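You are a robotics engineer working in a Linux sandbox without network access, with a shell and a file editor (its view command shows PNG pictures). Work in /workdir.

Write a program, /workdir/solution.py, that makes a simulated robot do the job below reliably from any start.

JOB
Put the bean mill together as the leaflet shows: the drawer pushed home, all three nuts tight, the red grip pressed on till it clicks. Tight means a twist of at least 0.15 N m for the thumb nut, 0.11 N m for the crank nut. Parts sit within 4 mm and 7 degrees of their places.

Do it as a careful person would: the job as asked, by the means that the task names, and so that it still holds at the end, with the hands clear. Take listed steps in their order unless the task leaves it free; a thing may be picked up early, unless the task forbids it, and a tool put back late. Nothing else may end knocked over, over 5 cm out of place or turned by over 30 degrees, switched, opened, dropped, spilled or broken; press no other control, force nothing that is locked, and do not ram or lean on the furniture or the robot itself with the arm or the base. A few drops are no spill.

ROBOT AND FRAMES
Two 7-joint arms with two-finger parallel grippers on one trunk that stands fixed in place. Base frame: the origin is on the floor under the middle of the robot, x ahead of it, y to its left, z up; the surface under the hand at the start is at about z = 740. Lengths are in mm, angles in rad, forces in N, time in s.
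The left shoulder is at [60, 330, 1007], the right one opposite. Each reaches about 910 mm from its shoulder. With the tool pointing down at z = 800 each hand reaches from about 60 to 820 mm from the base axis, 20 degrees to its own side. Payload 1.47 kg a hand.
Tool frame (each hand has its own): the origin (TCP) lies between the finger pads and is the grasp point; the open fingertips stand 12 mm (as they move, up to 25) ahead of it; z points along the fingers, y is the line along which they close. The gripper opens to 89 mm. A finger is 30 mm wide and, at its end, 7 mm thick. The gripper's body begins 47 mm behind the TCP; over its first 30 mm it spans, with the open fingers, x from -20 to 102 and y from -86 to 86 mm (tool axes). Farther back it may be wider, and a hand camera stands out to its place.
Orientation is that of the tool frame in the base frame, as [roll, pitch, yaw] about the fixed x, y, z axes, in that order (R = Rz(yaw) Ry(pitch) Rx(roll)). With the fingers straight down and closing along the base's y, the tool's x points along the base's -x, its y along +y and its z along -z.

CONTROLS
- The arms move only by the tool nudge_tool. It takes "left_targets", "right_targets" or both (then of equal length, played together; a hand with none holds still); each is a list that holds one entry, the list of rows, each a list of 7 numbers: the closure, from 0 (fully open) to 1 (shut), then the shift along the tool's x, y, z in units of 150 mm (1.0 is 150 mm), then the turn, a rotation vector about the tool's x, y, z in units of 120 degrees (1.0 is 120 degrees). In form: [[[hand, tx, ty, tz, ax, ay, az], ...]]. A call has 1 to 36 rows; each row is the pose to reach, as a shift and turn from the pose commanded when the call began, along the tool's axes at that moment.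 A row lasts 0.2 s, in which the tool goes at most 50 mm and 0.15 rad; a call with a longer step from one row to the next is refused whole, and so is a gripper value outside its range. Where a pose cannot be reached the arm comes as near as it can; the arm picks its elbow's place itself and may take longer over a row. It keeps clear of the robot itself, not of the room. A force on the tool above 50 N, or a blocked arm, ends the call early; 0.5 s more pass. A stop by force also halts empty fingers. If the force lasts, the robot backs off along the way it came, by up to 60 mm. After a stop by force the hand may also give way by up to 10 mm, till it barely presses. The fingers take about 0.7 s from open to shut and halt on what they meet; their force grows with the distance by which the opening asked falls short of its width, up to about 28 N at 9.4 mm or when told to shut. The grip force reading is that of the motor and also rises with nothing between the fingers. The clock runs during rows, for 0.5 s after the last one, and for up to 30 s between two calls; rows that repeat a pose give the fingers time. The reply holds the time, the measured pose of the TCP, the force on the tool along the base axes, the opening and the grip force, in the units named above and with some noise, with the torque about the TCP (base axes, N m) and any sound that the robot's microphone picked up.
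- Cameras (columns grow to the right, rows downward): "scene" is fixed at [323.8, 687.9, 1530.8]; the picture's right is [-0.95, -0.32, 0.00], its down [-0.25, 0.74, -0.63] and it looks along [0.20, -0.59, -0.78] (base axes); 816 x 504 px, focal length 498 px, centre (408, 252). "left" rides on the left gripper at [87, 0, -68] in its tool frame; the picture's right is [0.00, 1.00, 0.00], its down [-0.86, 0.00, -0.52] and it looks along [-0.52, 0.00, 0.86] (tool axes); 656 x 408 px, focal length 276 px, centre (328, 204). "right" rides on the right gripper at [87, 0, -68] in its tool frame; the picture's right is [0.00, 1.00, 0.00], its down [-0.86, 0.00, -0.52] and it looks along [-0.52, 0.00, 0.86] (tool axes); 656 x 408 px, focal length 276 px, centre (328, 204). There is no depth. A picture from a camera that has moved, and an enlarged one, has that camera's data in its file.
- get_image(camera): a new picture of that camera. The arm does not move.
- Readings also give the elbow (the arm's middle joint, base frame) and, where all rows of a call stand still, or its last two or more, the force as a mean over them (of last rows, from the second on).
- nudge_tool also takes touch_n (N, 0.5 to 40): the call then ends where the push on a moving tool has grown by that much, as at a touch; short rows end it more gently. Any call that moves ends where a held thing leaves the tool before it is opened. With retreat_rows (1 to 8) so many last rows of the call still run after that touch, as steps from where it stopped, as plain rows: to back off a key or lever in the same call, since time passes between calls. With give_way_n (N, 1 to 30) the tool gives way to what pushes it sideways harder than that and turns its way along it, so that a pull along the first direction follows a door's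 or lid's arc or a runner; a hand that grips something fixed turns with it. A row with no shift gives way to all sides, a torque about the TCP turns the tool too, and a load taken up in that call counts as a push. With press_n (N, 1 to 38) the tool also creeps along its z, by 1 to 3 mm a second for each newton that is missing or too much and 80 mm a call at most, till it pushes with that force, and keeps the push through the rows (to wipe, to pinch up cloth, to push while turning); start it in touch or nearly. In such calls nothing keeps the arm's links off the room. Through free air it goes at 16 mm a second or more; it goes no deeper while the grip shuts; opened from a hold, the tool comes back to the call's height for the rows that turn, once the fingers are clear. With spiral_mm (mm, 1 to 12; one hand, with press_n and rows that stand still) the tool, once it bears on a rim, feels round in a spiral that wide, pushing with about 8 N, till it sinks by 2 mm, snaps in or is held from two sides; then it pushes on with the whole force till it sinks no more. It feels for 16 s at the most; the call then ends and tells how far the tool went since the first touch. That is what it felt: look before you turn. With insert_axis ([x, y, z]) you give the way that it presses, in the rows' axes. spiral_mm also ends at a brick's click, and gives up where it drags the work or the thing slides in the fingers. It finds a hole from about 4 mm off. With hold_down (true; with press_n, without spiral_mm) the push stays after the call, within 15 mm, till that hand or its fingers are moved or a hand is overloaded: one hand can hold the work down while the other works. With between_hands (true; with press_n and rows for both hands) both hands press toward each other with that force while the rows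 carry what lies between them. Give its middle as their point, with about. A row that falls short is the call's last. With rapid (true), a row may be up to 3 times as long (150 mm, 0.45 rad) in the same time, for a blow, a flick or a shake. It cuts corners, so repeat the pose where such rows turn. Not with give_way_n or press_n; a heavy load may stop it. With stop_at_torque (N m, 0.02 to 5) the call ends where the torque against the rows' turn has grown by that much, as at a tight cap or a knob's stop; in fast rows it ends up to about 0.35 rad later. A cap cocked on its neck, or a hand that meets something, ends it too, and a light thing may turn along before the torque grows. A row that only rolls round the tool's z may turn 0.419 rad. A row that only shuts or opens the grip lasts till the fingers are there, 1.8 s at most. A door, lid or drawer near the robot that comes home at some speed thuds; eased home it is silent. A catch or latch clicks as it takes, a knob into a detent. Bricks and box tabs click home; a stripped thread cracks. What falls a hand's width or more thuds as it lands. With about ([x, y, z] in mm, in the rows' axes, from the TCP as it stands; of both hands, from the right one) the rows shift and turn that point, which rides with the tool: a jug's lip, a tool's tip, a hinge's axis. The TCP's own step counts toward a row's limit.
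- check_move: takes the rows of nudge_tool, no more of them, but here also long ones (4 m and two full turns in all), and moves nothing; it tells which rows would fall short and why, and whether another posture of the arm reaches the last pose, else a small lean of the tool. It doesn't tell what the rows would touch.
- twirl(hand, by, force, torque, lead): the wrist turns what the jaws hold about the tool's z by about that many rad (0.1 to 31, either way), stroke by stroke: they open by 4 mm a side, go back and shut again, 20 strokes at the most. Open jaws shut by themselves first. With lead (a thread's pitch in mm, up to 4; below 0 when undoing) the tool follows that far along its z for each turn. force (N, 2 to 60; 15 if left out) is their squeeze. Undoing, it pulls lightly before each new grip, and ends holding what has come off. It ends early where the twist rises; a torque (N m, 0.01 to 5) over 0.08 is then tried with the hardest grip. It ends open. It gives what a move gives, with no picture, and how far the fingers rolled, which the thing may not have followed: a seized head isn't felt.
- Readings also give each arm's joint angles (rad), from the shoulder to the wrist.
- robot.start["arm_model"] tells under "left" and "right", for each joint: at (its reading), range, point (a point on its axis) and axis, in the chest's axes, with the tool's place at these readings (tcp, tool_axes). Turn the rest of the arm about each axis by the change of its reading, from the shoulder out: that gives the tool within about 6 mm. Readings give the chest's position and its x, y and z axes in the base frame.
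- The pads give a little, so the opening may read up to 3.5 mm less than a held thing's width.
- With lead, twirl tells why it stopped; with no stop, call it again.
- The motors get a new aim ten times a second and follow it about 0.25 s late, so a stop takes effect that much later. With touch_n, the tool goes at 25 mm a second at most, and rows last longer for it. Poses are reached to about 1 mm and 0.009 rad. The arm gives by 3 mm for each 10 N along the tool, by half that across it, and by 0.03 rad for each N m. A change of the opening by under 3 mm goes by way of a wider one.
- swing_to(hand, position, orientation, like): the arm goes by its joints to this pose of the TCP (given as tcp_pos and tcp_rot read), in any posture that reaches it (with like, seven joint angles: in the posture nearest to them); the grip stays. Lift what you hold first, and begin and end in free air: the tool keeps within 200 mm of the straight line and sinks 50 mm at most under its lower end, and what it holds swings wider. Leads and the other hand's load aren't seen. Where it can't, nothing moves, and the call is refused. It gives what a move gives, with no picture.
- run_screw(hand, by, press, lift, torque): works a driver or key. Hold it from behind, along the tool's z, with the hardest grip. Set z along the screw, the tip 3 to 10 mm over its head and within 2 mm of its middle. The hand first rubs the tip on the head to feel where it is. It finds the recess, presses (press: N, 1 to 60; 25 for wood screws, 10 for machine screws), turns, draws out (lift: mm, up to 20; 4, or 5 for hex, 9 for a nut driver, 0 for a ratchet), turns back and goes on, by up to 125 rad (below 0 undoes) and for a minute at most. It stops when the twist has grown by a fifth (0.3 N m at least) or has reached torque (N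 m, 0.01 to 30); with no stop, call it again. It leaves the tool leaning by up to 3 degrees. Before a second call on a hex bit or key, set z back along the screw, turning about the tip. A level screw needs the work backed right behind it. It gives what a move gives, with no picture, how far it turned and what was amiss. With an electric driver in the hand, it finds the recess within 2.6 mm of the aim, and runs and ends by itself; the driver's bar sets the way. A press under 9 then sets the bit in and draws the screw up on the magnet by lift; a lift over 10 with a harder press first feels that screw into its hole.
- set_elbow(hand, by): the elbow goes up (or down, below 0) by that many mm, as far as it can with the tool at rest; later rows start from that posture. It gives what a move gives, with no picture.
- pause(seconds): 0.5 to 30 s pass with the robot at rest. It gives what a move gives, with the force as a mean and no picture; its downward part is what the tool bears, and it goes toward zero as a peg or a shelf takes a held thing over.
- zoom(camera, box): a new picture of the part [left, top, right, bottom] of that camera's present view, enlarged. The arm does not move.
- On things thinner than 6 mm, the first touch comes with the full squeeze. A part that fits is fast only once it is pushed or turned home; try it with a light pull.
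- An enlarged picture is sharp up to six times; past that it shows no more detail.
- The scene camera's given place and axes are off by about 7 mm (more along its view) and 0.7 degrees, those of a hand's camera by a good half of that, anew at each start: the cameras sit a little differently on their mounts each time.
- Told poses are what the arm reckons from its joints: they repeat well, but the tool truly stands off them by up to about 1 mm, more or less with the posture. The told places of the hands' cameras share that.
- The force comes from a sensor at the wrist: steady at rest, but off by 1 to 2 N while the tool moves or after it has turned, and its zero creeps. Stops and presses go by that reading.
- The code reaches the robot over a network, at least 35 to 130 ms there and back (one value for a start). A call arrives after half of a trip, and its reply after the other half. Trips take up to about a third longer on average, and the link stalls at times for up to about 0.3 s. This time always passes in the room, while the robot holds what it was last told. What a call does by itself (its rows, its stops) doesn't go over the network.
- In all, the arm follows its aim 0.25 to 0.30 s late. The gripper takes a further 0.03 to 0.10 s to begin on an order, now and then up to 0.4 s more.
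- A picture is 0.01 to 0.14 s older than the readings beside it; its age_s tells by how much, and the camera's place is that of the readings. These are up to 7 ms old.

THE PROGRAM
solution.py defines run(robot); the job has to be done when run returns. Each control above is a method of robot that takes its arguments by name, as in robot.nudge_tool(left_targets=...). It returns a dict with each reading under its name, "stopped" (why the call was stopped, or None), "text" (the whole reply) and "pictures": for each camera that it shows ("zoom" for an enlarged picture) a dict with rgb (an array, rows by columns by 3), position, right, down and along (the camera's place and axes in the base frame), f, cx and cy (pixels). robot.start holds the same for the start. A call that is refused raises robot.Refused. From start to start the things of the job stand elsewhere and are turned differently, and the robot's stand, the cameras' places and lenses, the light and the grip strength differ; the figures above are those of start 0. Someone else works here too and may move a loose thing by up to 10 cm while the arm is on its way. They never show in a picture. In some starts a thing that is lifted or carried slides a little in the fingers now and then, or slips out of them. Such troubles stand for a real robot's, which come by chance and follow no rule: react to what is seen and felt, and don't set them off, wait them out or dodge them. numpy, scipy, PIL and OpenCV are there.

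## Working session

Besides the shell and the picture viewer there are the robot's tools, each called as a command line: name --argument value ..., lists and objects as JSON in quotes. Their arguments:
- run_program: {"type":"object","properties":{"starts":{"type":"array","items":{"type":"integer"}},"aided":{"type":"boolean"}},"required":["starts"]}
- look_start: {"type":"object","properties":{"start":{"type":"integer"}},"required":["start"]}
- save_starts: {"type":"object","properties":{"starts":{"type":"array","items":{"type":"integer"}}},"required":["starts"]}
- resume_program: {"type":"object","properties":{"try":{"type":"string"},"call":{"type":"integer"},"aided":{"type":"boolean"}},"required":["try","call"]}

Start 0 reads:
time_s: 0.0
left_tcp_pos: [355.4, 164.3, 1110.4]
left_tcp_rot: [3.141, 0.0, -3.142]
left_wrist_force: [0.0, 0.0, 0.0]
left_wrist_torque: [0.0, 0.0, 0.0]
left_gripper_width: 88.9
left_finger_force: 0.0
left_joint angles: [1.03, -0.504, -0.375, 2.063, -0.178, 1.553, -2.442]
left_elbow: [26.0, 424.0, 1287.0]
right_tcp_pos: [357.1, -160.5, 1109.4]
right_tcp_rot: [3.14, 0.002, -3.14]
right_wrist_force: [0.0, 0.0, 0.0]
right_wrist_torque: [0.0, 0.0, 0.0]
right_gripper_width: 88.9
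right_finger_force: 0.1
right_joint angles: [1.079, -0.503, -0.407, 2.059, -0.192, 1.548, -2.423]
right_elbow: [31.0, -427.1, 1286.9]
chest position: [0.1, -0.3, 1007.0]
chest axes: [[1.0, 0.0, 0.0], [0.0, 1.0, 0.0], [0.0, 0.0, 1.0]]
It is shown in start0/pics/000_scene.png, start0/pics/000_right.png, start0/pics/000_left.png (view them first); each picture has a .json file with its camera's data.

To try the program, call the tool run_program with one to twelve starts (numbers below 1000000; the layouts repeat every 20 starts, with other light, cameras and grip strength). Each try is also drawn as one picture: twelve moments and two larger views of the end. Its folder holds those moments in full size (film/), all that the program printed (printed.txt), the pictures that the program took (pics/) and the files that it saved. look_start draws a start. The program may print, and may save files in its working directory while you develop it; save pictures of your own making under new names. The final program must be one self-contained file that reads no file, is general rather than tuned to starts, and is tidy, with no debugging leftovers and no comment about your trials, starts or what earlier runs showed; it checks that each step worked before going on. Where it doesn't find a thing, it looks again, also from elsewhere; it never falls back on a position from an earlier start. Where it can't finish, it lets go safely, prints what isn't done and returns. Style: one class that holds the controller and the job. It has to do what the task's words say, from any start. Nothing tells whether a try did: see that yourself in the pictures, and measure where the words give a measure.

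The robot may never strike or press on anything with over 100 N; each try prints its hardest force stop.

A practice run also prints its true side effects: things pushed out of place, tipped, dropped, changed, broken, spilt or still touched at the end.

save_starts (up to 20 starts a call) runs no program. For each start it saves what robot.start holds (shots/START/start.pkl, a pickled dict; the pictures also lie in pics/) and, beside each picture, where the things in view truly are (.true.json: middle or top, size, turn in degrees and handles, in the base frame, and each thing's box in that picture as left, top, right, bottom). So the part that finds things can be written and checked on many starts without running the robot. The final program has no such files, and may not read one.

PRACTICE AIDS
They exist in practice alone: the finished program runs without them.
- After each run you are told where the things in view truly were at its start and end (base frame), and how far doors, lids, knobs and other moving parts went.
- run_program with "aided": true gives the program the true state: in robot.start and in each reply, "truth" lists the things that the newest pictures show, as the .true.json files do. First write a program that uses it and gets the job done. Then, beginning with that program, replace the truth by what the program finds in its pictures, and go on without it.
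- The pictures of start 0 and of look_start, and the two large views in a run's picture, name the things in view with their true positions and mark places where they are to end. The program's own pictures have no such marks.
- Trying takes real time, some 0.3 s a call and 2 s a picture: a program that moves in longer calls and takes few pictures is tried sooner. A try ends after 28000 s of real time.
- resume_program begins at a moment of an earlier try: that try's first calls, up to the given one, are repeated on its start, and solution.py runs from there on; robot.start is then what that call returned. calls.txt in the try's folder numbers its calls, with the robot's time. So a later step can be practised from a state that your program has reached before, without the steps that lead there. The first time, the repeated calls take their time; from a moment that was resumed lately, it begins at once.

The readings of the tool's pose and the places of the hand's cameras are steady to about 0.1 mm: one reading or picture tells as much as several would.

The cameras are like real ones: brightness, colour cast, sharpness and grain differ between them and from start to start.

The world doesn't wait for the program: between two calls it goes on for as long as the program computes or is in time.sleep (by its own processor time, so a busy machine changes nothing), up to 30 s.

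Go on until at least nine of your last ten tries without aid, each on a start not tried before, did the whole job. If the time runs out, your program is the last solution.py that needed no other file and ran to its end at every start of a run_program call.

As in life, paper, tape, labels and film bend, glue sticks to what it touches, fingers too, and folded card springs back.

```bash
cd /workdir; ls -laR . | head -50; cat start0/pics/*.json; nproc; free -g; python3 -V
```

```text
.:
total 16
drwxr-xr-x  4 agent agent 4096 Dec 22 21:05 .
drwxr-xr-x 22 root  root  4096 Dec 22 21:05 ..
drwxr-xr-x  2 agent agent 4096 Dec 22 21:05 pics
drwxr-xr-x  3 agent agent 4096 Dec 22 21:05 start0

./pics:
total 8
drwxr-xr-x 2 agent agent 4096 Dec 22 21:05 .
drwxr-xr-x 4 agent agent 4096 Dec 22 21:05 ..

./start0:
total 12
drwxr-xr-x 3 agent agent 4096 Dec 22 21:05 .
drwxr-xr-x 4 agent agent 4096 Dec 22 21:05 ..
drwxr-xr-x 2 agent agent 4096 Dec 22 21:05 pics

./start0/pics:
total 1268
drwxr-xr-x 2 agent agent   4096 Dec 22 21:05 .
drwxr-xr-x 3 agent agent   4096 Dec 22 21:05 ..
-rw-r--r-- 1 agent agent    195 Jan  1  1970 000_left.json
-rw-r--r-- 1 agent agent 396251 Jan  1  1970 000_left.png
-rw-r--r-- 1 agent agent    194 Jan  1  1970 000_right.json
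-rw-r--r-- 1 agent agent 387124 Jan  1  1970 000_right.png
-rw-r--r-- 1 agent agent    195 Jan  1  1970 000_scene.json
-rw-r--r-- 1 agent agent 491170 Jan  1  1970 000_scene.png
{"position": [269.1, 164.2, 1178.3], "right": [0.0002, 1.0, -0.0003], "down": [0.8559, -0.0001, 0.5173], "along": [0.5173, -0.0004, -0.8559], "f": 276.1, "cx": 328.0, "cy": 204.0, "age_s": 0.041}{"position": [269.9, -161.3, 1176.6], "right": [-0.0013, 1.0, 0.0012], "down": [0.8549, 0.0005, 0.5188], "along": [0.5188, 0.0018, -0.8549], "f": 276.1, "cx": 328.0, "cy": 204.0, "age_s": 0.046}{"position": [323.8, 687.9, 1530.8], "right": [-0.9469, -0.3215, 0.0], "down": [-0.2505, 0.7376, -0.6271], "along": [0.2016, -0.5938, -0.779], "f": 498.0, "cx": 408.0, "cy": 252.0, "age_s": 0.03}2
               total        used        free      shared  buff/cache   available
Mem:               3           0           3           0           0           3
Swap:              0           0           0
Python 3.13.15
```

View /workdir/start0/pics/000_scene.png

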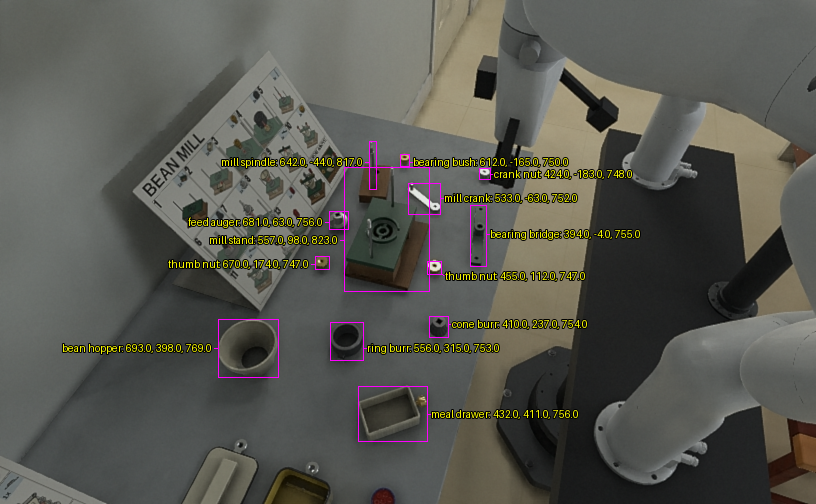

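View /workdir/start0/pics/000_right.png

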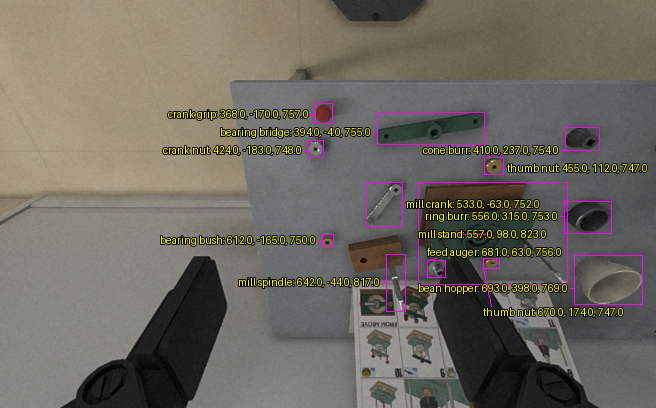

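View /workdir/start0/pics/000_left.png

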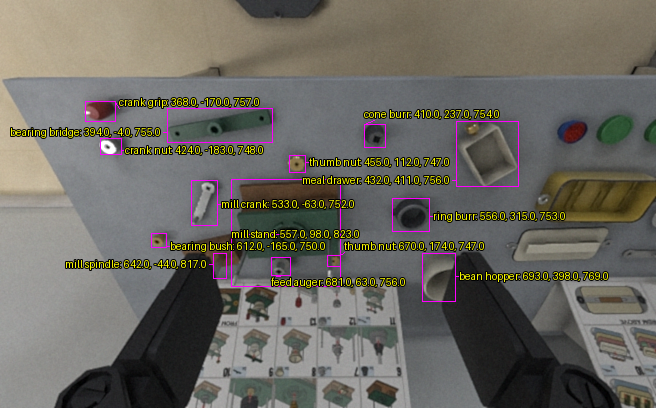

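save_starts --starts '[0,1,2,3,4,5,6,7,8,9,10,11,12,13,14,15,16,17,18,19]'

```text
shots/0: start.pkl, pics/000_scene.true.json, pics/000_right.true.json, pics/000_left.true.json
shots/1: start.pkl, pics/000_scene.true.json, pics/000_right.true.json, pics/000_left.true.json
shots/2: start.pkl, pics/000_scene.true.json, pics/000_right.true.json, pics/000_left.true.json
shots/3: start.pkl, pics/000_scene.true.json, pics/000_right.true.json, pics/000_left.true.json
shots/4: start.pkl, pics/000_scene.true.json, pics/000_right.true.json, pics/000_left.true.json
shots/5: start.pkl, pics/000_scene.true.json, pics/000_right.true.json, pics/000_left.true.json
shots/6: start.pkl, pics/000_scene.true.json, pics/000_right.true.json, pics/000_left.true.json
shots/7: start.pkl, pics/000_scene.true.json, pics/000_right.true.json, pics/000_left.true.json
shots/8: start.pkl, pics/000_scene.true.json, pics/000_right.true.json, pics/000_left.true.json
shots/9: start.pkl, pics/000_scene.true.json, pics/000_right.true.json, pics/000_left.true.json
shots/10: start.pkl, pics/000_scene.true.json, pics/000_right.true.json, pics/000_left.true.json
shots/11: start.pkl, pics/000_scene.true.json, pics/000_right.true.json, pics/000_left.true.json
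shots/12: start.pkl, pics/000_scene.true.json, pics/000_right.true.json, pics/000_left.true.json
shots/13: start.pkl, pics/000_scene.true.json, pics/000_right.true.json, pics/000_left.true.json
shots/14: start.pkl, pics/000_scene.true.json, pics/000_right.true.json, pics/000_left.true.json
shots/15: start.pkl, pics/000_scene.true.json, pics/000_right.true.json, pics/000_left.true.json
shots/16: start.pkl, pics/000_scene.true.json, pics/000_right.true.json, pics/000_left.true.json
shots/17: start.pkl, pics/000_scene.true.json, pics/000_right.true.json, pics/000_left.true.json
shots/18: start.pkl, pics/000_scene.true.json, pics/000_right.true.json, pics/000_left.true.json
shots/19: start.pkl, pics/000_scene.true.json, pics/000_right.true.json, pics/000_left.true.json
```

look_start --start 1

```text
time_s: 0.0
left_tcp_pos: [428.3, 176.0, 1013.3]
left_tcp_rot: [3.14, 0.003, -3.14]
left_wrist_force: [0.0, 0.0, 0.0]
left_wrist_torque: [0.0, 0.0, 0.0]
left_gripper_width: 88.8
left_finger_force: 0.1
left_joint angles: [1.292, -0.387, -0.775, 2.173, -0.284, 1.262, -2.496]
left_elbow: [74.1, 412.9, 1292.0]
right_tcp_pos: [379.6, -97.7, 1059.1]
right_tcp_rot: [-3.14, 0.0, -3.141]
right_wrist_force: [0.0, 0.0, 0.0]
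right_wrist_torque: [0.0, 0.0, 0.0]
right_gripper_width: 88.8
right_finger_force: 0.0
right_joint angles: [0.838, -0.29, -0.18, 2.07, -0.054, 1.36, -2.464]
right_elbow: [43.9, -361.8, 1303.0]
chest position: [0.0, -0.1, 1007.0]
chest axes: [[1.0, 0.0004, 0.0], [-0.0004, 1.0, 0.0], [0.0, 0.0, 1.0]]
pictures: runs/002_start1/pics/000_scene.png, runs/002_start1/pics/000_right.png, runs/002_start1/pics/000_left.png
```

```bash
cd /workdir; cat shots/0/pics/000_scene.true.json; echo; cat shots/0/pics/000_left.true.json; echo; python3 -c "
import pickle
d=pickle.load(open('shots/0/start.pkl','rb'))
for k,v in d.items():
    if k=='pictures':
        for c,p in v.items(): print(c,{a:(b.shape if a=='rgb' else b) for a,b in p.items()})
    else: print(k,repr(v))
"; pip list 2>/dev/null
```

```text
{"time_s": 0.0, "things": [{"name": "mill stand", "centre": [557.0, 98.0, 823.0], "size": [170.0, 130.0, 166.0], "yaw": -87.0, "tilt": 0, "foot_top_z": [740.0, 906.0], "box": [344, 167, 429, 291]}, {"name": "meal drawer", "centre": [432.0, 411.0, 756.0], "size": [56.0, 105.0, 32.0], "yaw": -52.0, "tilt": 0, "foot_top_z": [740.0, 772.0], "box": [358, 386, 427, 441]}, {"name": "bearing bush", "centre": [612.0, -165.0, 750.0], "size": [21.0, 21.0, 21.0], "yaw": 57.0, "tilt": 0, "foot_top_z": [740.0, 761.0], "box": [400, 154, 409, 166]}, {"name": "mill spindle", "centre": [642.0, -44.0, 817.0], "size": [10.0, 10.0, 147.0], "yaw": -76.0, "tilt": 0, "foot_top_z": [744.0, 891.0], "box": [369, 141, 376, 189]}, {"name": "cone burr", "centre": [410.0, 237.0, 754.0], "size": [34.0, 34.0, 28.0], "yaw": 73.0, "tilt": 0, "foot_top_z": [740.0, 768.0], "box": [429, 316, 448, 337]}, {"name": "ring burr", "centre": [556.0, 315.0, 753.0], "size": [55.0, 66.0, 26.0], "yaw": -177.0, "tilt": 0, "foot_top_z":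 [740.0, 766.0], "box": [330, 322, 363, 360]}, {"name": "feed auger", "centre": [681.0, 63.0, 756.0], "size": [38.0, 38.0, 32.0], "yaw": -138.0, "tilt": 0, "foot_top_z": [740.0, 772.0], "box": [329, 211, 348, 229]}, {"name": "bean hopper", "centre": [693.0, 398.0, 769.0], "size": [93.0, 93.0, 58.0], "yaw": 1.0, "tilt": 0, "foot_top_z": [740.0, 798.0], "box": [218, 319, 278, 377]}, {"name": "bearing bridge", "centre": [394.0, -4.0, 755.0], "size": [160.0, 22.0, 30.0], "yaw": -80.0, "tilt": 0, "foot_top_z": [740.0, 770.0], "box": [470, 205, 486, 266]}, {"name": "mill crank", "centre": [533.0, -63.0, 752.0], "size": [96.0, 22.0, 24.0], "yaw": -30.0, "tilt": 0, "foot_top_z": [740.0, 764.0], "box": [408, 183, 440, 214]}, {"name": "thumb nut", "centre": [670.0, 174.0, 747.0], "size": [25.0, 25.0, 15.0], "yaw": -65.0, "tilt": 0, "foot_top_z": [740.0, 755.0], "box": [315, 256, 329, 269]}, {"name": "thumb nut", "centre": [455.0, 112.0, 747.0], "size": [25.0, 25.0, 15.0], "yaw": 89.0, "tilt": 0, "foot_top_z": [740.0, 755.0], "box": [427, 261, 441, 274]}, {"name": "crank nut", "centre": [424.0, -183.0, 748.0], "size": [22.0, 22.0, 17.0], "yaw": 74.0, "tilt": 0, "foot_top_z": [740.0, 757.0], "box": [479, 168, 490, 179]}, {"name": "crank grip", "centre": [368.0, -170.0, 757.0], "size": [25.0, 25.0, 34.0], "yaw": 4.0, "tilt": 0, "foot_top_z": [740.0, 774.0]}]}
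{"time_s": 0.0, "things": [{"name": "mill stand", "centre": [557.0, 98.0, 823.0], "size": [170.0, 130.0, 166.0], "yaw": -87.0, "tilt": 0, "foot_top_z": [740.0, 906.0], "box": [231, 179, 340, 286]}, {"name": "meal drawer", "centre": [432.0, 411.0, 756.0], "size": [56.0, 105.0, 32.0], "yaw": -52.0, "tilt": 0, "foot_top_z": [740.0, 772.0], "box": [456, 121, 518, 186]}, {"name": "bearing bush", "centre": [612.0, -165.0, 750.0], "size": [21.0, 21.0, 21.0], "yaw": 57.0, "tilt": 0, "foot_top_z": [740.0, 761.0], "box": [151, 233, 166, 247]}, {"name": "mill spindle", "centre": [642.0, -44.0, 817.0], "size": [10.0, 10.0, 147.0], "yaw": -76.0, "tilt": 0, "foot_top_z": [744.0, 891.0], "box": [213, 253, 226, 278]}, {"name": "cone burr", "centre": [410.0, 237.0, 754.0], "size": [34.0, 34.0, 28.0], "yaw": 73.0, "tilt": 0, "foot_top_z": [740.0, 768.0], "box": [364, 124, 385, 147]}, {"name": "ring burr", "centre": [556.0, 315.0, 753.0], "size": [55.0, 66.0, 26.0], "yaw": -177.0, "tilt": 0, "foot_top_z": [740.0, 766.0], "box": [392, 198, 429, 231]}, {"name": "feed auger", "centre": [681.0, 63.0, 756.0], "size": [38.0, 38.0, 32.0], "yaw": -138.0, "tilt": 0, "foot_top_z": [740.0, 772.0], "box": [271, 257, 290, 275]}, {"name": "bean hopper", "centre": [693.0, 398.0, 769.0], "size": [93.0, 93.0, 58.0], "yaw": 1.0, "tilt": 0, "foot_top_z": [740.0, 798.0], "box": [422, 253, 455, 301]}, {"name": "bearing bridge", "centre": [394.0, -4.0, 755.0], "size": [160.0, 22.0, 30.0], "yaw": -80.0, "tilt": 0, "foot_top_z": [740.0, 770.0], "box": [167, 108, 272, 142]}, {"name": "mill crank", "centre": [533.0, -63.0, 752.0], "size": [96.0, 22.0, 24.0], "yaw": -30.0, "tilt": 0, "foot_top_z": [740.0, 764.0], "box": [191, 180, 217, 225]}, {"name": "thumb nut", "centre": [670.0, 174.0, 747.0], "size": [25.0, 25.0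, 15.0], "yaw": -65.0, "tilt": 0, "foot_top_z": [740.0, 755.0], "box": [327, 255, 340, 266]}, {"name": "thumb nut", "centre": [455.0, 112.0, 747.0], "size": [25.0, 25.0, 15.0], "yaw": 89.0, "tilt": 0, "foot_top_z": [740.0, 755.0], "box": [289, 155, 305, 172]}, {"name": "crank nut", "centre": [424.0, -183.0, 748.0], "size": [22.0, 22.0, 17.0], "yaw": 74.0, "tilt": 0, "foot_top_z": [740.0, 757.0], "box": [100, 138, 121, 154]}, {"name": "crank grip", "centre": [368.0, -170.0, 757.0], "size": [25.0, 25.0, 34.0], "yaw": 4.0, "tilt": 0, "foot_top_z": [740.0, 774.0], "box": [85, 101, 115, 121]}]}
stopped None
text 'time_s: 0.0\nleft_tcp_pos: [355.4, 164.3, 1110.4]\nleft_tcp_rot: [3.141, 0.0, -3.142]\nleft_wrist_force: [0.0, 0.0, 0.0]\nleft_wrist_torque: [0.0, 0.0, 0.0]\nleft_gripper_width: 88.9\nleft_finger_force: 0.0\nleft_joint angles: [1.03, -0.504, -0.375, 2.063, -0.178, 1.553, -2.442]\nleft_elbow: [26.0, 424.0, 1287.0]\nright_tcp_pos: [357.1, -160.5, 1109.4]\nright_tcp_rot: [3.14, 0.002, -3.14]\nright_wrist_force: [0.0, 0.0, 0.0]\nright_wrist_torque: [0.0, 0.0, 0.0]\nright_gripper_width: 88.9\nright_finger_force: 0.1\nright_joint angles: [1.079, -0.503, -0.407, 2.059, -0.192, 1.548, -2.423]\nright_elbow: [31.0, -427.1, 1286.9]\nchest position: [0.1, -0.3, 1007.0]\nchest axes: [[1.0, 0.0, 0.0], [0.0, 1.0, 0.0], [0.0, 0.0, 1.0]]'
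time_s 0.0
left_tcp_pos [355.4, 164.3, 1110.4]
left_tcp_rot [3.141, 0.0, -3.142]
left_wrist_force [0.0, 0.0, 0.0]
left_wrist_torque [0.0, 0.0, 0.0]
left_gripper_width 88.9
left_finger_force 0.0
left_joint angles [1.03, -0.504, -0.375, 2.063, -0.178, 1.553, -2.442]
left_elbow [26.0, 424.0, 1287.0]
right_tcp_pos [357.1, -160.5, 1109.4]
right_tcp_rot [3.14, 0.002, -3.14]
right_wrist_force [0.0, 0.0, 0.0]
right_wrist_torque [0.0, 0.0, 0.0]
right_gripper_width 88.9
right_finger_force 0.1
right_joint angles [1.079, -0.503, -0.407, 2.059, -0.192, 1.548, -2.423]
right_elbow [31.0, -427.1, 1286.9]
chest position [0.1, -0.3, 1007.0]
chest axes [[1.0, 0.0, 0.0], [0.0, 1.0, 0.0], [0.0, 0.0, 1.0]]
scene {'position': array([ 323.8,  687.9, 1530.8]), 'right': array([-0.9469, -0.3215,  0.    ]), 'down': array([-0.2505,  0.7376, -0.6271]), 'along': array([ 0.2016, -0.5938, -0.779 ]), 'f': 498.0, 'cx': 408.0, 'cy': 252.0, 'age_s': 0.03, 'rgb': (504, 816, 3)}
right {'position': array([ 269.9, -161.3, 1176.6]), 'right': array([-0.0013,  1.    ,  0.0012]), 'down': array([8.549e-01, 5.000e-04, 5.188e-01]), 'along': array([ 0.5188,  0.0018, -0.8549]), 'f': 276.1, 'cx': 328.0, 'cy': 204.0, 'age_s': 0.046, 'rgb': (408, 656, 3)}
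left {'position': array([ 269.1,  164.2, 1178.3]), 'right': array([ 2.e-04,  1.e+00, -3.e-04]), 'down': array([ 8.559e-01, -1.000e-04,  5.173e-01]), 'along': array([ 5.173e-01, -4.000e-04, -8.559e-01]), 'f': 276.1, 'cx': 328.0, 'cy': 204.0, 'age_s': 0.041, 'rgb': (408, 656, 3)}
arm_model {'left': {'at': [1.02887, -0.50405, -0.37455, 2.0635, -0.17785, 1.55282, -2.44137], 'range': [[-3.05433, 3.05433], [-2.02458, 2.05949], [-3.05433, 3.05433], [-0.05236, 3.15905], [-3.05433, 3.05433], [-1.65806, 3.10669], [-3.05433, 3.05433]], 'point': [[60.0, 330.0, 0.0], [60.0, 330.0, 0.0], [-13.0, 451.2, 256.6], [25.5, 424.5, 280.2], [297.2, 213.3, 350.2], [297.2, 213.3, 350.2], [355.3, 164.3, 253.2]], 'axis': [[0.0, 0.0, -1.0], [0.8567, 0.5158, 0.0], [0.2491, -0.4138, -0.8756], [0.6321, 0.7545, -0.1767], [-0.7643, 0.6446, 0.0182], [0.6447, 0.7644, 0.0001], [0.0001, -0.0002, 1.0]], 'slides': [False, False, False, False, False, False, False], 'tcp': [355.3, 164.4, 103.4], 'tool_axes': [[-1.0, 0.0003, 0.0001], [0.0003, 1.0, 0.0002], [-0.0001, 0.0002, -1.0]]}, 'right': {'at': [1.07844, -0.50353, -0.40736, 2.05966, -0.19199, 1.54811, -2.42217], 'range': [[-3.05433, 3.05433], [-2.02458, 2.05949], [-3.05433, 3.05433], [-0.05236, 3.15905], [-3.05433, 3.05433], [-1.65806, 3.10669], [-3.05433, 3.05433]], 'point': [[60.0, -330.0, 0.0], [60.0, -330.0, 0.0], [-6.8, -454.6, 256.6], [31.5, -427.2, 279.9], [299.6, -211.2, 349.0], [299.6, -211.2, 349.0], [356.8, -160.9, 252.2]], 'axis': [[0.0, 0.0, 1.0], [-0.8812, 0.4727, 0.0], [-0.228, -0.4251, 0.8759], [-0.6451, 0.7398, 0.1911], [0.751, 0.66, -0.0203], [-0.6602, 0.7511, 0.0004], [0.0015, 0.0018, -1.0]], 'slides': [False, False, False, False, False, False, False], 'tcp': [357.1, -160.6, 102.4], 'tool_axes': [[-1.0, -0.0016, -0.0015], [-0.0016, 1.0, 0.0018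], [0.0015, 0.0018, -1.0]]}}
```

View /workdir/runs/002_start1/pics/000_scene.png

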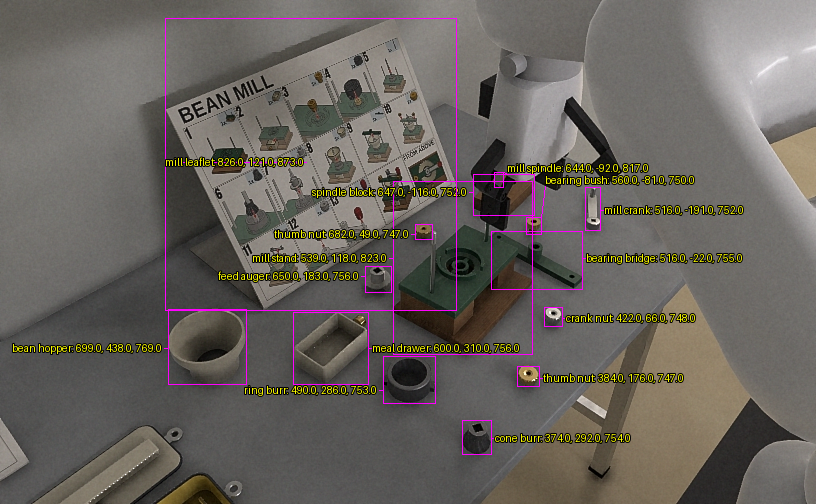

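```bash
cd /workdir; python3 - <<'E'
import json,pickle
for s in range(20):
    seen={}
    for c in ['scene','left','right']:
        for t in json.load(open(f'shots/{s}/pics/000_{c}.true.json'))['things']:
            seen[(t['name'],tuple(t['centre']))]=t
    d=pickle.load(open(f'shots/{s}/start.pkl','rb'))
    print('==',s,d['left_tcp_pos'],d['right_tcp_pos'],d['pictures']['scene']['position'],d['pictures']['scene']['f'],d['pictures']['left']['f'],d['chest position'])
    print('; '.join(f"{k[0]} {[int(x) for x in t['centre']]} y{int(t['yaw'])}"+(f" t{t['tilt']}" if t['tilt'] else '') for k,t in sorted(seen.items())))
    if s<4: print({k[0]:t['size'] for k,t in seen.items()})
E
mkdir -p dev; cat > dev/base.py <<'E'
import numpy as np, cv2, pickle
from scipy.spatial.transform import Rotation as Rot
DOWN=np.diag([-1.,1,-1])
def Rz(a): return Rot.from_euler('z',a).as_matrix()
def Ry(a): return Rot.from_euler('y',a).as_matrix()
def Rx(a): return Rot.from_euler('x',a).as_matrix()
class B:
    def __init__(s,robot):
        s.r=robot; s.last=robot.start; s.g={'left':0.,'right':0.}
    def pose(s,h):
        return np.array(s.last[h+'_tcp_pos']),Rot.from_euler('xyz',s.last[h+'_tcp_rot']).as_matrix()
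    def move(s,h,p,R,g=None,step=40,**k):
        p0,R0=s.pose(h)
        if g is not None: s.g[h]=g
        d=R0.T@(np.array(p)-p0); w=Rot.from_matrix(R0.T@R).as_rotvec()
        n=int(max(1,np.ceil(np.linalg.norm(d)/step),np.ceil(np.linalg.norm(w)/.14)))
        rows=[[s.g[h],*(d*i/n/150),*(w*i/n/np.radians(120))] for i in range(1,n+1)]
        s.last=s.r.nudge_tool(**{h+'_targets':[[list(map(float,r)) for r in rows]]},**k)
        return s.last
E
cat dev/base.py > solution.py; cat >> solution.py <<'E'
def run(robot):
    b=B(robot)
    print([a for a in dir(robot) if not a.startswith('_')])
    r=b.move('left',[560,121,1080],Ry(-0.5)@DOWN); print(r['text']); print({k:v for k,v in r.items() if k not in('pictures','text')}); print(r['pictures'].keys())
    r=robot.get_image(camera='left'); print(r['text'])
    for box in ([180,60,476,244],[180,60,328,152],[328,60,476,152],[180,152,328,244],[328,152,476,244],[180,220,328,312],[328,220,476,312]):
        r=robot.zoom(camera='left',box=box); print(r['text'], {a:(b.shape if a=='rgb' else b) for a,b in r['pictures']['zoom'].items()})
    for box in ([160,20,460,320],[170,90,300,220],[260,60,390,190],[320,20,450,150],[200,170,330,300],[280,130,410,260],[340,90,470,220]):
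        r=robot.zoom(camera='scene',box=box); print(r['text'], {a:(b.shape if a=='rgb' else b) for a,b in r['pictures']['zoom'].items()})
E
```

```text
== 0 [355.4, 164.3, 1110.4] [357.1, -160.5, 1109.4] [ 323.8  687.9 1530.8] 498.0 276.1 [0.1, -0.3, 1007.0]
bean hopper [693, 398, 769] y1; bearing bridge [394, -4, 755] y-80; bearing bush [612, -165, 750] y57; cone burr [410, 237, 754] y73; crank grip [368, -170, 757] y4; crank nut [424, -183, 748] y74; feed auger [681, 63, 756] y-138; meal drawer [432, 411, 756] y-52; mill crank [533, -63, 752] y-30; mill spindle [642, -44, 817] y-76; mill stand [557, 98, 823] y-87; ring burr [556, 315, 753] y-177; thumb nut [455, 112, 747] y89; thumb nut [670, 174, 747] y-65
{'mill stand': [170.0, 130.0, 166.0], 'meal drawer': [56.0, 105.0, 32.0], 'bearing bush': [21.0, 21.0, 21.0], 'mill spindle': [10.0, 10.0, 147.0], 'cone burr': [34.0, 34.0, 28.0], 'ring burr': [55.0, 66.0, 26.0], 'feed auger': [38.0, 38.0, 32.0], 'bean hopper': [93.0, 93.0, 58.0], 'bearing bridge': [160.0, 22.0, 30.0], 'mill crank': [96.0, 22.0, 24.0], 'thumb nut': [25.0, 25.0, 15.0], 'crank nut': [22.0, 22.0, 17.0], 'crank grip': [25.0, 25.0, 34.0]}
== 1 [428.3, 176.0, 1013.3] [379.6, -97.7, 1059.1] [ 115.   695.4 1438.7] 690.8 276.1 [0.0, -0.1, 1007.0]
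bean hopper [699, 438, 769] y-168; bearing bridge [516, -22, 755] y-180; bearing bush [560, -81, 750] y7; cone burr [374, 292, 754] y60; crank grip [410, -234, 757] y-55; crank nut [422, 66, 748] y-68; feed auger [650, 183, 756] y173; meal drawer [600, 310, 756] y5; mill crank [516, -191, 752] y-57; mill leaflet [826, 121, 873] y-90; mill spindle [644, -92, 817] y-83; mill stand [539, 118, 823] y-83; ring burr [490, 286, 753] y124; spindle block [647, -116, 752] y-83; thumb nut [384, 176, 747] y-125; thumb nut [682, 49, 747] y-146
{'mill stand': [170.0, 130.0, 166.0], 'meal drawer': [56.0, 105.0, 32.0], 'bearing bush': [21.0, 21.0, 21.0], 'mill spindle': [10.0, 10.0, 147.0], 'cone burr': [34.0, 34.0, 28.0], 'ring burr': [55.0, 66.0, 26.0], 'feed auger': [38.0, 38.0, 32.0], 'bean hopper': [93.0, 93.0, 58.0], 'bearing bridge': [160.0, 22.0, 30.0], 'mill crank': [96.0, 22.0, 24.0], 'thumb nut': [25.0, 25.0, 15.0], 'crank nut': [22.0, 22.0, 17.0], 'crank grip': [25.0, 25.0, 34.0], 'spindle block': [100.0, 60.0, 24.0], 'mill leaflet': [420.0, 193.0, 265.0]}
== 2 [446.0, 122.9, 1009.1] [421.2, -191.4, 1025.2] [  21.4  618.2 1373. ] 692.4 276.1 [0.0, -0.1, 1007.0]
bean hopper [551, 296, 769] y-83; bearing bridge [402, -38, 755] y170; bearing bush [590, -232, 750] y-70; cone burr [319, 191, 754] y97; crank grip [269, -137, 757] y-10; crank nut [284, -188, 748] y-176; feed auger [725, 208, 756] y71; meal drawer [273, 52, 756] y175; mill crank [408, -194, 752] y35; mill leaflet [718, -80, 873] y-90; mill spindle [548, -156, 817] y-90; mill stand [456, 96, 823] y-1; ring burr [417, 273, 753] y-8; spindle block [548, -180, 752] y-90; thumb nut [276, -37, 747] y57; thumb nut [533, -59, 747] y50
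{'mill stand': [170.0, 130.0, 166.0], 'meal drawer': [56.0, 105.0, 32.0], 'bearing bush': [21.0, 21.0, 21.0], 'mill spindle': [10.0, 10.0, 147.0], 'cone burr': [34.0, 34.0, 28.0], 'ring burr': [55.0, 66.0, 26.0], 'feed auger': [38.0, 38.0, 32.0], 'bean hopper': [93.0, 93.0, 58.0], 'bearing bridge': [160.0, 22.0, 30.0], 'mill crank': [96.0, 22.0, 24.0], 'thumb nut': [25.0, 25.0, 15.0], 'crank nut': [22.0, 22.0, 17.0], 'crank grip': [25.0, 25.0, 34.0], 'spindle block': [100.0, 60.0, 24.0], 'mill leaflet': [420.0, 193.0, 265.0]}
== 3 [375.2, 113.5, 1100.8] [414.5, -206.0, 1030.1] [ 131.6  643.4 1567.8] 667.0 276.1 [-0.0, 0.2, 1007.0]
bean hopper [667, 436, 769] y55; bearing bridge [396, 96, 755] y-101; bearing bush [559, -93, 750] y69; cone burr [429, 329, 754] y-175; crank grip [433, -241, 757] y-38; crank nut [658, -240, 748] y-43; feed auger [672, 77, 756] y-150; meal drawer [424, 246, 756] y-89; mill crank [502, -177, 752] y-82; mill spindle [665, -28, 817] y-100; mill stand [555, 112, 823] y-90; ring burr [623, 279, 753] y154; spindle block [661, -51, 752] y-100; thumb nut [402, -44, 747] y-32; thumb nut [500, -36, 747] y-82
{'mill stand': [170.0, 130.0, 166.0], 'meal drawer': [56.0, 105.0, 32.0], 'bearing bush': [21.0, 21.0, 21.0], 'mill spindle': [10.0, 10.0, 147.0], 'cone burr': [34.0, 34.0, 28.0], 'ring burr': [55.0, 66.0, 26.0], 'feed auger': [38.0, 38.0, 32.0], 'bean hopper': [93.0, 93.0, 58.0], 'bearing bridge': [160.0, 22.0, 30.0], 'mill crank': [96.0, 22.0, 24.0], 'thumb nut': [25.0, 25.0, 15.0], 'crank nut': [22.0, 22.0, 17.0], 'crank grip': [25.0, 25.0, 34.0], 'spindle block': [100.0, 60.0, 24.0]}
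== 4 [442.8, 134.1, 1052.3] [368.5, -134.2, 1089.8] [ 122.9 -921.5 1570.4] 692.4 276.1 [-0.0, -0.1, 1007.0]
bean hopper [534, 421, 769] y71; bearing bridge [283, 44, 755] y-107; bearing bush [285, -227, 750] y-135; cone burr [421, 231, 754] y-66; crank grip [434, -60, 757] y-157; crank nut [372, -62, 748] y37; feed auger [493, -39, 756] y41; meal drawer [305, 229, 756] y156; mill crank [306, -141, 752] y-143; mill leaflet [726, 50, 873] y-88; mill spindle [569, -31, 817] y-89; mill stand [477, 104, 823] y161; ring burr [401, 357, 753] y-61; spindle block [569, -55, 752] y-89; thumb nut [395, -269, 747] y33; thumb nut [442, -226, 747] y-90
== 5 [462.5, 11.0, 1089.0] [451.0, -332.7, 1028.9] [ 210.2 -302.6 1725.7] 625.7 276.1 [0.1, -0.0, 1007.0]
bean hopper [600, 248, 769] y-51; bearing bridge [376, -185, 755] y-97; bearing bush [630, 76, 750] y166; cone burr [356, 86, 754] y22; crank grip [467, -383, 757] y174; crank nut [495, -177, 748] y-89; feed auger [357, -60, 756] y56; meal drawer [377, 201, 756] y102; mill crank [513, -311, 752] y-145; mill leaflet [777, -50, 873] y-90; mill spindle [633, -206, 817] y-93; mill stand [494, -56, 823] y-92; ring burr [564, 93, 753] y-161; spindle block [632, -230, 752] y-93; thumb nut [398, -390, 747] y-65; thumb nut [510, -230, 747] y-125
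== 6 [373.2, 119.0, 1070.3] [386.6, -253.6, 1092.6] [  99.4 1008.3 1580.5] 692.4 276.1 [0.0, -0.1, 1007.2]
bean hopper [760, 316, 769] y137; bearing bridge [413, -89, 755] y81; bearing bush [485, 33, 750] y-110; cone burr [481, 194, 754] y-21; crank grip [508, -291, 757] y-153; crank nut [477, -110, 748] y-60; feed auger [394, 41, 756] y-175; meal drawer [495, 388, 756] y-73; mill crank [421, -240, 752] y-147; mill spindle [624, -97, 817] y-82; mill stand [594, 73, 823] y95; ring burr [468, 102, 753] y97; spindle block [627, -121, 752] y-82; thumb nut [403, -340, 747] y-153; thumb nut [567, -311, 747] y174
== 7 [437.3, 151.8, 1061.7] [488.2, -278.2, 1030.3] [ -40.1 -393.8 1605.1] 617.3 276.1 [-0.2, 0.2, 1007.2]
bean hopper [496, 236, 769] y-105; bearing bridge [252, 16, 755] y-39; bearing bush [509, 147, 750] y140; cone burr [345, 212, 754] y58; crank grip [250, -202, 757] y-71; crank nut [300, -138, 748] y-73; feed auger [281, 171, 756] y-79; meal drawer [261, 315, 756] y57; mill crank [316, -246, 752] y61; mill leaflet [668, 31, 873] y-90; mill spindle [464, -127, 817] y-70; mill stand [403, 50, 823] y-90; ring burr [380, 334, 753] y-135; spindle block [473, -149, 752] y-70; thumb nut [432, -313, 747] y-178; thumb nut [527, 18, 747] y168
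== 8 [486.3, 221.2, 1005.6] [424.9, -184.2, 1036.4] [ 190.3 -799.6 1069.9] 613.4 276.1 [-0.1, -0.3, 1007.3]
bean hopper [598, 345, 769] y107; bearing bridge [355, -173, 755] y173; bearing bush [285, -15, 750] y-152; cone burr [413, 304, 754] y-146; crank grip [554, 17, 757] y-77; crank nut [281, -97, 748] y-123; feed auger [496, 226, 756] y39; meal drawer [368, 166, 756] y99; mill crank [697, -216, 752] y-26; mill leaflet [727, 50, 873] y-90; mill spindle [557, -74, 817] y-97; mill stand [413, 16, 823] y81; ring burr [485, 331, 753] y-6; spindle block [554, -97, 752] y-97; thumb nut [333, -322, 747] y-85; thumb nut [431, -262, 747] y-125
== 9 [369.8, 128.9, 1098.3] [442.0, -138.8, 1043.8] [ -19.8   66.5 2088.3] 692.4 276.1 [0.2, -0.1, 1007.0]
bean hopper [257, 401, 769] y-93; bearing bridge [307, 114, 755] y-105; bearing bush [355, -236, 750] y17; cone burr [243, 300, 754] y-170; crank grip [304, -186, 757] y0; crank nut [274, -275, 748] y23; feed auger [560, 375, 756] y67; meal drawer [284, -79, 756] y72; mill crank [463, -220, 752] y135; mill leaflet [678, 84, 873] y-89; mill spindle [433, -58, 817] y-89; mill stand [424, 91, 823] y87; ring burr [436, 270, 753] y85; spindle block [433, -82, 752] y-89; thumb nut [225, 31, 747] y-174; thumb nut [382, -183, 747] y-8
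== 10 [490.3, 337.3, 1032.5] [365.8, -138.6, 1101.4] [ 193.5  240.8 1806.1] 685.4 276.1 [-0.1, 0.0, 1007.1]
bean hopper [567, 432, 769] y-75; bearing bridge [352, -73, 755] y-95; bearing bush [437, -14, 750] y118; chilli dish [353, 540, 750] y90; cone burr [639, 186, 754] y178; crank grip [607, 33, 757] y142; crank nut [401, -113, 748] y30; feed auger [505, 299, 756] y-123; meal drawer [372, 259, 756] y-27; mill crank [357, 57, 752] y180; mill spindle [500, -106, 817] y-99; mill stand [505, 105, 823] y-90; ring burr [392, 432, 753] y-12; spindle block [496, -130, 752] y-99; thumb nut [598, -224, 747] y-159; thumb nut [599, -29, 747] y-49
== 11 [371.9, 123.1, 1086.2] [423.2, -187.1, 1063.9] [  74.2  648.1 1373.4] 526.6 276.1 [-0.1, 0.0, 1007.1]
bean hopper [702, 370, 769] y89; bearing bridge [427, 94, 755] y-101; bearing bush [556, -85, 750] y-47; cone burr [535, 379, 754] y66; crank grip [469, -145, 757] y89; crank nut [436, -69, 748] y-75; feed auger [676, 170, 756] y124; meal drawer [419, 354, 756] y-55; mill crank [541, -277, 752] y-74; mill spindle [651, -151, 817] y-101; mill stand [567, 46, 823] y-89; ring burr [514, 238, 753] y41; spindle block [646, -175, 752] y-101; thumb nut [375, -48, 747] y86; thumb nut [446, -293, 747] y49
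== 12 [345.3, 185.0, 1107.5] [439.1, -146.9, 1047.5] [ 136.8 -685.2 1357.9] 600.7 276.1 [-0.0, 0.0, 1007.1]
bean hopper [637, 389, 769] y103; bearing bridge [350, -265, 755] y-59; bearing bush [313, -30, 750] y151; cone burr [537, 291, 754] y146; crank grip [261, -77, 757] y96; crank nut [637, -214, 748] y46; feed auger [370, 382, 756] y-46; meal drawer [392, 282, 756] y-167; mill crank [391, -116, 752] y6; mill leaflet [727, 50, 873] y-90; mill spindle [536, -122, 817] y-86; mill stand [449, 53, 823] y-83; ring burr [582, 59, 753] y-89; spindle block [537, -146, 752] y-86; thumb nut [462, -261, 747] y-62; thumb nut [543, -256, 747] y10
== 13 [426.6, 179.2, 1043.3] [402.4, -228.7, 1046.4] [ 209.7 -799.4 1396.9] 651.8 276.1 [-0.1, 0.1, 1007.0]
bean hopper [639, 248, 769] y-73; bearing bridge [475, -373, 755] y22; bearing bush [644, -124, 750] y34; chilli dish [353, 390, 750] y90; cone burr [345, -226, 754] y-139; crank grip [632, -50, 757] y-123; crank nut [417, -47, 748] y-63; feed auger [408, 215, 756] y-168; meal drawer [366, 70, 756] y132; mill crank [324, -75, 752] y101; mill spindle [569, -155, 817] y-84; mill stand [523, -5, 823] y-88; ring burr [496, 202, 753] y-133; spindle block [572, -179, 752] y-84; thumb nut [451, -191, 747] y-2; thumb nut [705, -303, 747] y57
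== 14 [452.3, 98.5, 1035.4] [360.7, -290.1, 1110.4] [  84.6  697.6 1406.5] 564.0 276.1 [0.2, 0.1, 1007.0]
bean hopper [634, 330, 769] y146; bearing bridge [263, 18, 755] y-97; bearing bush [494, -97, 750] y-173; cone burr [355, 353, 754] y-93; crank grip [237, -108, 757] y78; crank nut [213, -169, 748] y-36; feed auger [524, 43, 756] y124; meal drawer [268, 214, 756] y140; mill crank [379, -170, 752] y92; mill leaflet [677, 0, 873] y-90; mill spindle [503, -198, 817] y-107; mill stand [391, 24, 823] y-94; ring burr [452, 246, 753] y-88; spindle block [496, -221, 752] y-107; thumb nut [241, -323, 747] y-55; thumb nut [395, -272, 747] y16
== 15 [414.2, 206.8, 1023.4] [446.5, -121.2, 1044.2] [  81.7 -831.2 1552.2] 692.4 276.1 [0.0, -0.1, 1007.0]
bean hopper [627, 500, 769] y10; bearing bridge [387, 194, 755] y-62; bearing bush [648, 53, 750] y97; cone burr [595, 338, 754] y47; crank grip [484, -134, 757] y119; crank nut [383, 6, 748] y-84; feed auger [637, 136, 756] y138; meal drawer [398, 345, 756] y167; mill crank [532, -209, 752] y-15; mill leaflet [780, 118, 873] y-90; mill spindle [517, -10, 817] y-117; mill stand [521, 151, 823] y-88; ring burr [489, 320, 753] y-180; spindle block [506, -31, 752] y-117; thumb nut [331, -22, 747] y-32; thumb nut [643, -145, 747] y61
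== 16 [385.2, 255.6, 1066.8] [450.8, -104.5, 1045.2] [ 187.4  801.2 1428.4] 644.0 276.1 [-0.0, -0.2, 1006.9]
bean hopper [800, 428, 769] y52; bearing bridge [409, 153, 755] y-178; bearing bush [522, -233, 750] y-23; chilli dish [403, 540, 750] y90; cone burr [518, 342, 754] y37; crank grip [511, -128, 757] y-98; crank nut [399, -9, 748] y-37; feed auger [397, 217, 756] y-108; meal drawer [420, 310, 756] y-75; mill crank [518, 3, 752] y4; mill spindle [594, -84, 817] y-93; mill stand [629, 142, 823] y178; ring burr [622, 307, 753] y-175; spindle block [593, -108, 752] y-93; thumb nut [473, 226, 747] y122; thumb nut [683, -46, 747] y-18
== 17 [434.3, 162.4, 1008.2] [431.2, -168.6, 1064.8] [ 159.8 -745.9 1115.5] 666.7 276.1 [-0.1, -0.0, 1006.9]
bean hopper [734, 326, 769] y87; bearing bridge [389, -4, 755] y-75; bearing bush [579, -291, 750] y-71; chilli dish [403, 440, 750] y90; cone burr [508, 148, 754] y-151; crank grip [397, -185, 757] y-49; crank nut [583, -134, 748] y-93; feed auger [545, 339, 756] y9; meal drawer [426, 218, 756] y167; mill crank [536, -228, 752] y-15; mill spindle [642, -211, 817] y-80; mill stand [564, 8, 823] y-15; ring burr [562, 232, 753] y30; spindle block [646, -235, 752] y-80; thumb nut [508, -342, 747] y-16; thumb nut [523, -148, 747] y101
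== 18 [405.7, 223.0, 1051.7] [363.1, -146.0, 1089.0] [ 360.6 -605.2 1383.5] 612.5 276.1 [0.2, 0.2, 1006.9]
bean hopper [778, 429, 769] y72; bearing bridge [428, 29, 755] y109; bearing bush [739, -63, 750] y138; chilli dish [453, 540, 750] y90; cone burr [513, 99, 754] y-172; crank grip [604, -146, 757] y-36; crank nut [603, -37, 748] y99; feed auger [734, 22, 756] y121; meal drawer [470, 263, 756] y-82; mill crank [531, -31, 752] y119; mill spindle [698, -56, 817] y-91; mill stand [617, 137, 823] y-90; ring burr [631, 320, 753] y-97; thumb nut [457, -138, 747] y-1; thumb nut [691, -233, 747] y101
== 19 [426.1, 180.6, 1058.3] [435.9, -155.8, 1056.2] [ 282.8  665.7 1454.2] 593.2 276.1 [-0.0, 0.0, 1006.9]
bean hopper [859, 356, 769] y-132; bearing bridge [466, -119, 755] y84; bearing bush [703, 129, 750] y-46; chilli dish [453, 490, 750] y90; cone burr [542, 237, 754] y158; crank grip [750, -281, 757] y148; crank nut [526, -172, 748] y179; feed auger [683, 280, 756] y-124; meal drawer [428, 92, 756] y-176; mill crank [683, -70, 752] y-90; mill spindle [591, -43, 817] y-73; mill stand [554, 101, 823] y-85; ring burr [442, 303, 753] y81; spindle block [598, -66, 752] y-73; thumb nut [569, -236, 747] y35; thumb nut [631, -276, 747] y30
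```

run_program --starts '[1]' --aided true

```text
start 1: the program ran to its end; ended at 4 s after 16 calls; force stops 0; side effects: none; picture: runs/003_start1/film.png
truly, at the start (base frame, mm): mill stand middle [539.0, 118.0, 823.0], turned -83.0 degrees; meal drawer middle [600.0, 310.0, 756.0], turned 5.0 degrees; bearing bush middle [560.0, -81.0, 750.0], turned 7.0 degrees; mill spindle middle [644.0, -92.0, 817.0], turned -83.0 degrees; cone burr middle [374.0, 292.0, 754.0], turned 60.0 degrees; ring burr middle [490.0, 286.0, 753.0], turned 124.0 degrees; feed auger middle [650.0, 183.0, 756.0], turned 173.0 degrees; bean hopper middle [699.0, 438.0, 769.0], turned -168.0 degrees; bearing bridge middle [516.0, -22.0, 755.0], turned -180.0 degrees; mill crank middle [516.0, -191.0, 752.0], turned -57.0 degrees; thumb nut middle [682.0, 49.0, 747.0], turned -146.0 degrees; thumb nut middle [384.0, 176.0, 747.0], turned -125.0 degrees; crank nut middle [422.0, 66.0, 748.0], turned -68.0 degrees; crank grip middle [410.0, -234.0, 757.0], turned -55.0 degrees; spindle block middle [647.0, -116.0, 752.0], turned -83.0 degrees; mill leaflet middle [826.0, 121.0, 873.0], turned -90.0 degrees
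truly, at the end (base frame, mm): mill stand middle [539.0, 118.0, 823.0], turned -83.0 degrees; meal drawer middle [600.0, 310.0, 756.0], turned 5.0 degrees; bearing bush middle [560.0, -81.0, 750.0], turned 7.0 degrees; mill spindle middle [644.0, -92.0, 817.0], turned -83.0 degrees; cone burr middle [374.0, 292.0, 754.0], turned 60.0 degrees; ring burr middle [490.0, 286.0, 753.0], turned 124.0 degrees; feed auger middle [650.0, 183.0, 756.0], turned 173.0 degrees; bean hopper middle [699.0, 438.0, 769.0], turned -168.0 degrees; bearing bridge middle [516.0, -22.0, 755.0], turned -180.0 degrees; mill crank middle [516.0, -191.0, 752.0], turned -57.0 degrees; thumb nut middle [682.0, 49.0, 747.0], turned -146.0 degrees; thumb nut middle [384.0, 176.0, 747.0], turned -125.0 degrees; crank nut middle [422.0, 66.0, 748.0], turned -68.0 degrees; crank grip middle [410.0, -234.0, 757.0], turned -55.0 degrees; mill leaflet middle [826.0, 121.0, 873.0], turned -90.0 degrees; spindle block middle [647.0, -116.0, 752.0], turned -83.0 degrees
.0, 'cx': 656.0, 'cy': -70.8, 'age_s': 0.078, 'rgb': (408, 656, 3)}
4.43 times; it has an f, cx and cy of its own {'position': array([ 450.8,  120.2, 1097.6]), 'right': array([-2.8e-03,  1.0e+00,  7.0e-04]), 'down': array([5.027e-01, 7.000e-04, 8.644e-01]), 'along': array([ 0.8644,  0.0028, -0.5027]), 'f': 1224.0, 'cx': 0.0, 'cy': -70.8, 'age_s': 0.095, 'rgb': (408, 656, 3)}
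1.68 times; it has an f, cx and cy of its own {'position': array([ 115. ,  695.4, 1438.7]), 'right': array([-0.7285, -0.6851,  0.    ]), 'down': array([-0.4441,  0.4722, -0.7615]), 'along': array([ 0.5217, -0.5547, -0.6482]), 'f': 1160.6, 'cx': 572.6, 'cy': 389.8, 'age_s': 0.101, 'rgb': (504, 816, 3)}
3.88 times; it has an f, cx and cy of its own {'position': array([ 115. ,  695.4, 1438.7]), 'right': array([-0.7285, -0.6851,  0.    ]), 'down': array([-0.4441,  0.4722, -0.7615]), 'along': array([ 0.5217, -0.5547, -0.6482]), 'f': 2678.2, 'cx': 1078.7, 'cy': 628.1, 'age_s': 0.094, 'rgb': (504, 816, 3)}
3.88 times; it has an f, cx and cy of its own {'position': array([ 115. ,  695.4, 1438.7]), 'right': array([-0.7285, -0.6851,  0.    ]), 'down': array([-0.4441,  0.4722, -0.7615]), 'along': array([ 0.5217, -0.5547, -0.6482]), 'f': 2678.2, 'cx': 729.8, 'cy': 744.4, 'age_s': 0.077, 'rgb': (504, 816, 3)}
3.88 times; it has an f, cx and cy of its own {'position': array([ 115. ,  695.4, 1438.7]), 'right': array([-0.7285, -0.6851,  0.    ]), 'down': array([-0.4441,  0.4722, -0.7615]), 'along': array([ 0.5217, -0.5547, -0.6482]), 'f': 2678.2, 'cx': 497.2, 'cy': 899.4, 'age_s': 0.103, 'rgb': (504, 816, 3)}
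3.88 times; it has an f, cx and cy of its own {'position': array([ 115. ,  695.4, 1438.7]), 'right': array([-0.7285, -0.6851,  0.    ]), 'down': array([-0.4441,  0.4722, -0.7615]), 'along': array([ 0.5217, -0.5547, -0.6482]), 'f': 2678.2, 'cx': 962.4, 'cy': 317.9, 'age_s': 0.086, 'rgb': (504, 816, 3)}
3.88 times; it has an f, cx and cy of its own {'position': array([ 115. ,  695.4, 1438.7]), 'right': array([-0.7285, -0.6851,  0.    ]), 'down': array([-0.4441,  0.4722, -0.7615]), 'along': array([ 0.5217, -0.5547, -0.6482]), 'f': 2678.2, 'cx': 652.2, 'cy': 473.0, 'age_s': 0.103, 'rgb': (504, 816, 3)}
3.88 times; it has an f, cx and cy of its own {'position': array([ 115. ,  695.4, 1438.7]), 'right': array([-0.7285, -0.6851,  0.    ]), 'down': array([-0.4441,  0.4722, -0.7615]), 'along': array([ 0.5217, -0.5547, -0.6482]), 'f': 2678.2, 'cx': 419.6, 'cy': 628.1, 'age_s': 0.086, 'rgb': (504, 816, 3)}
```

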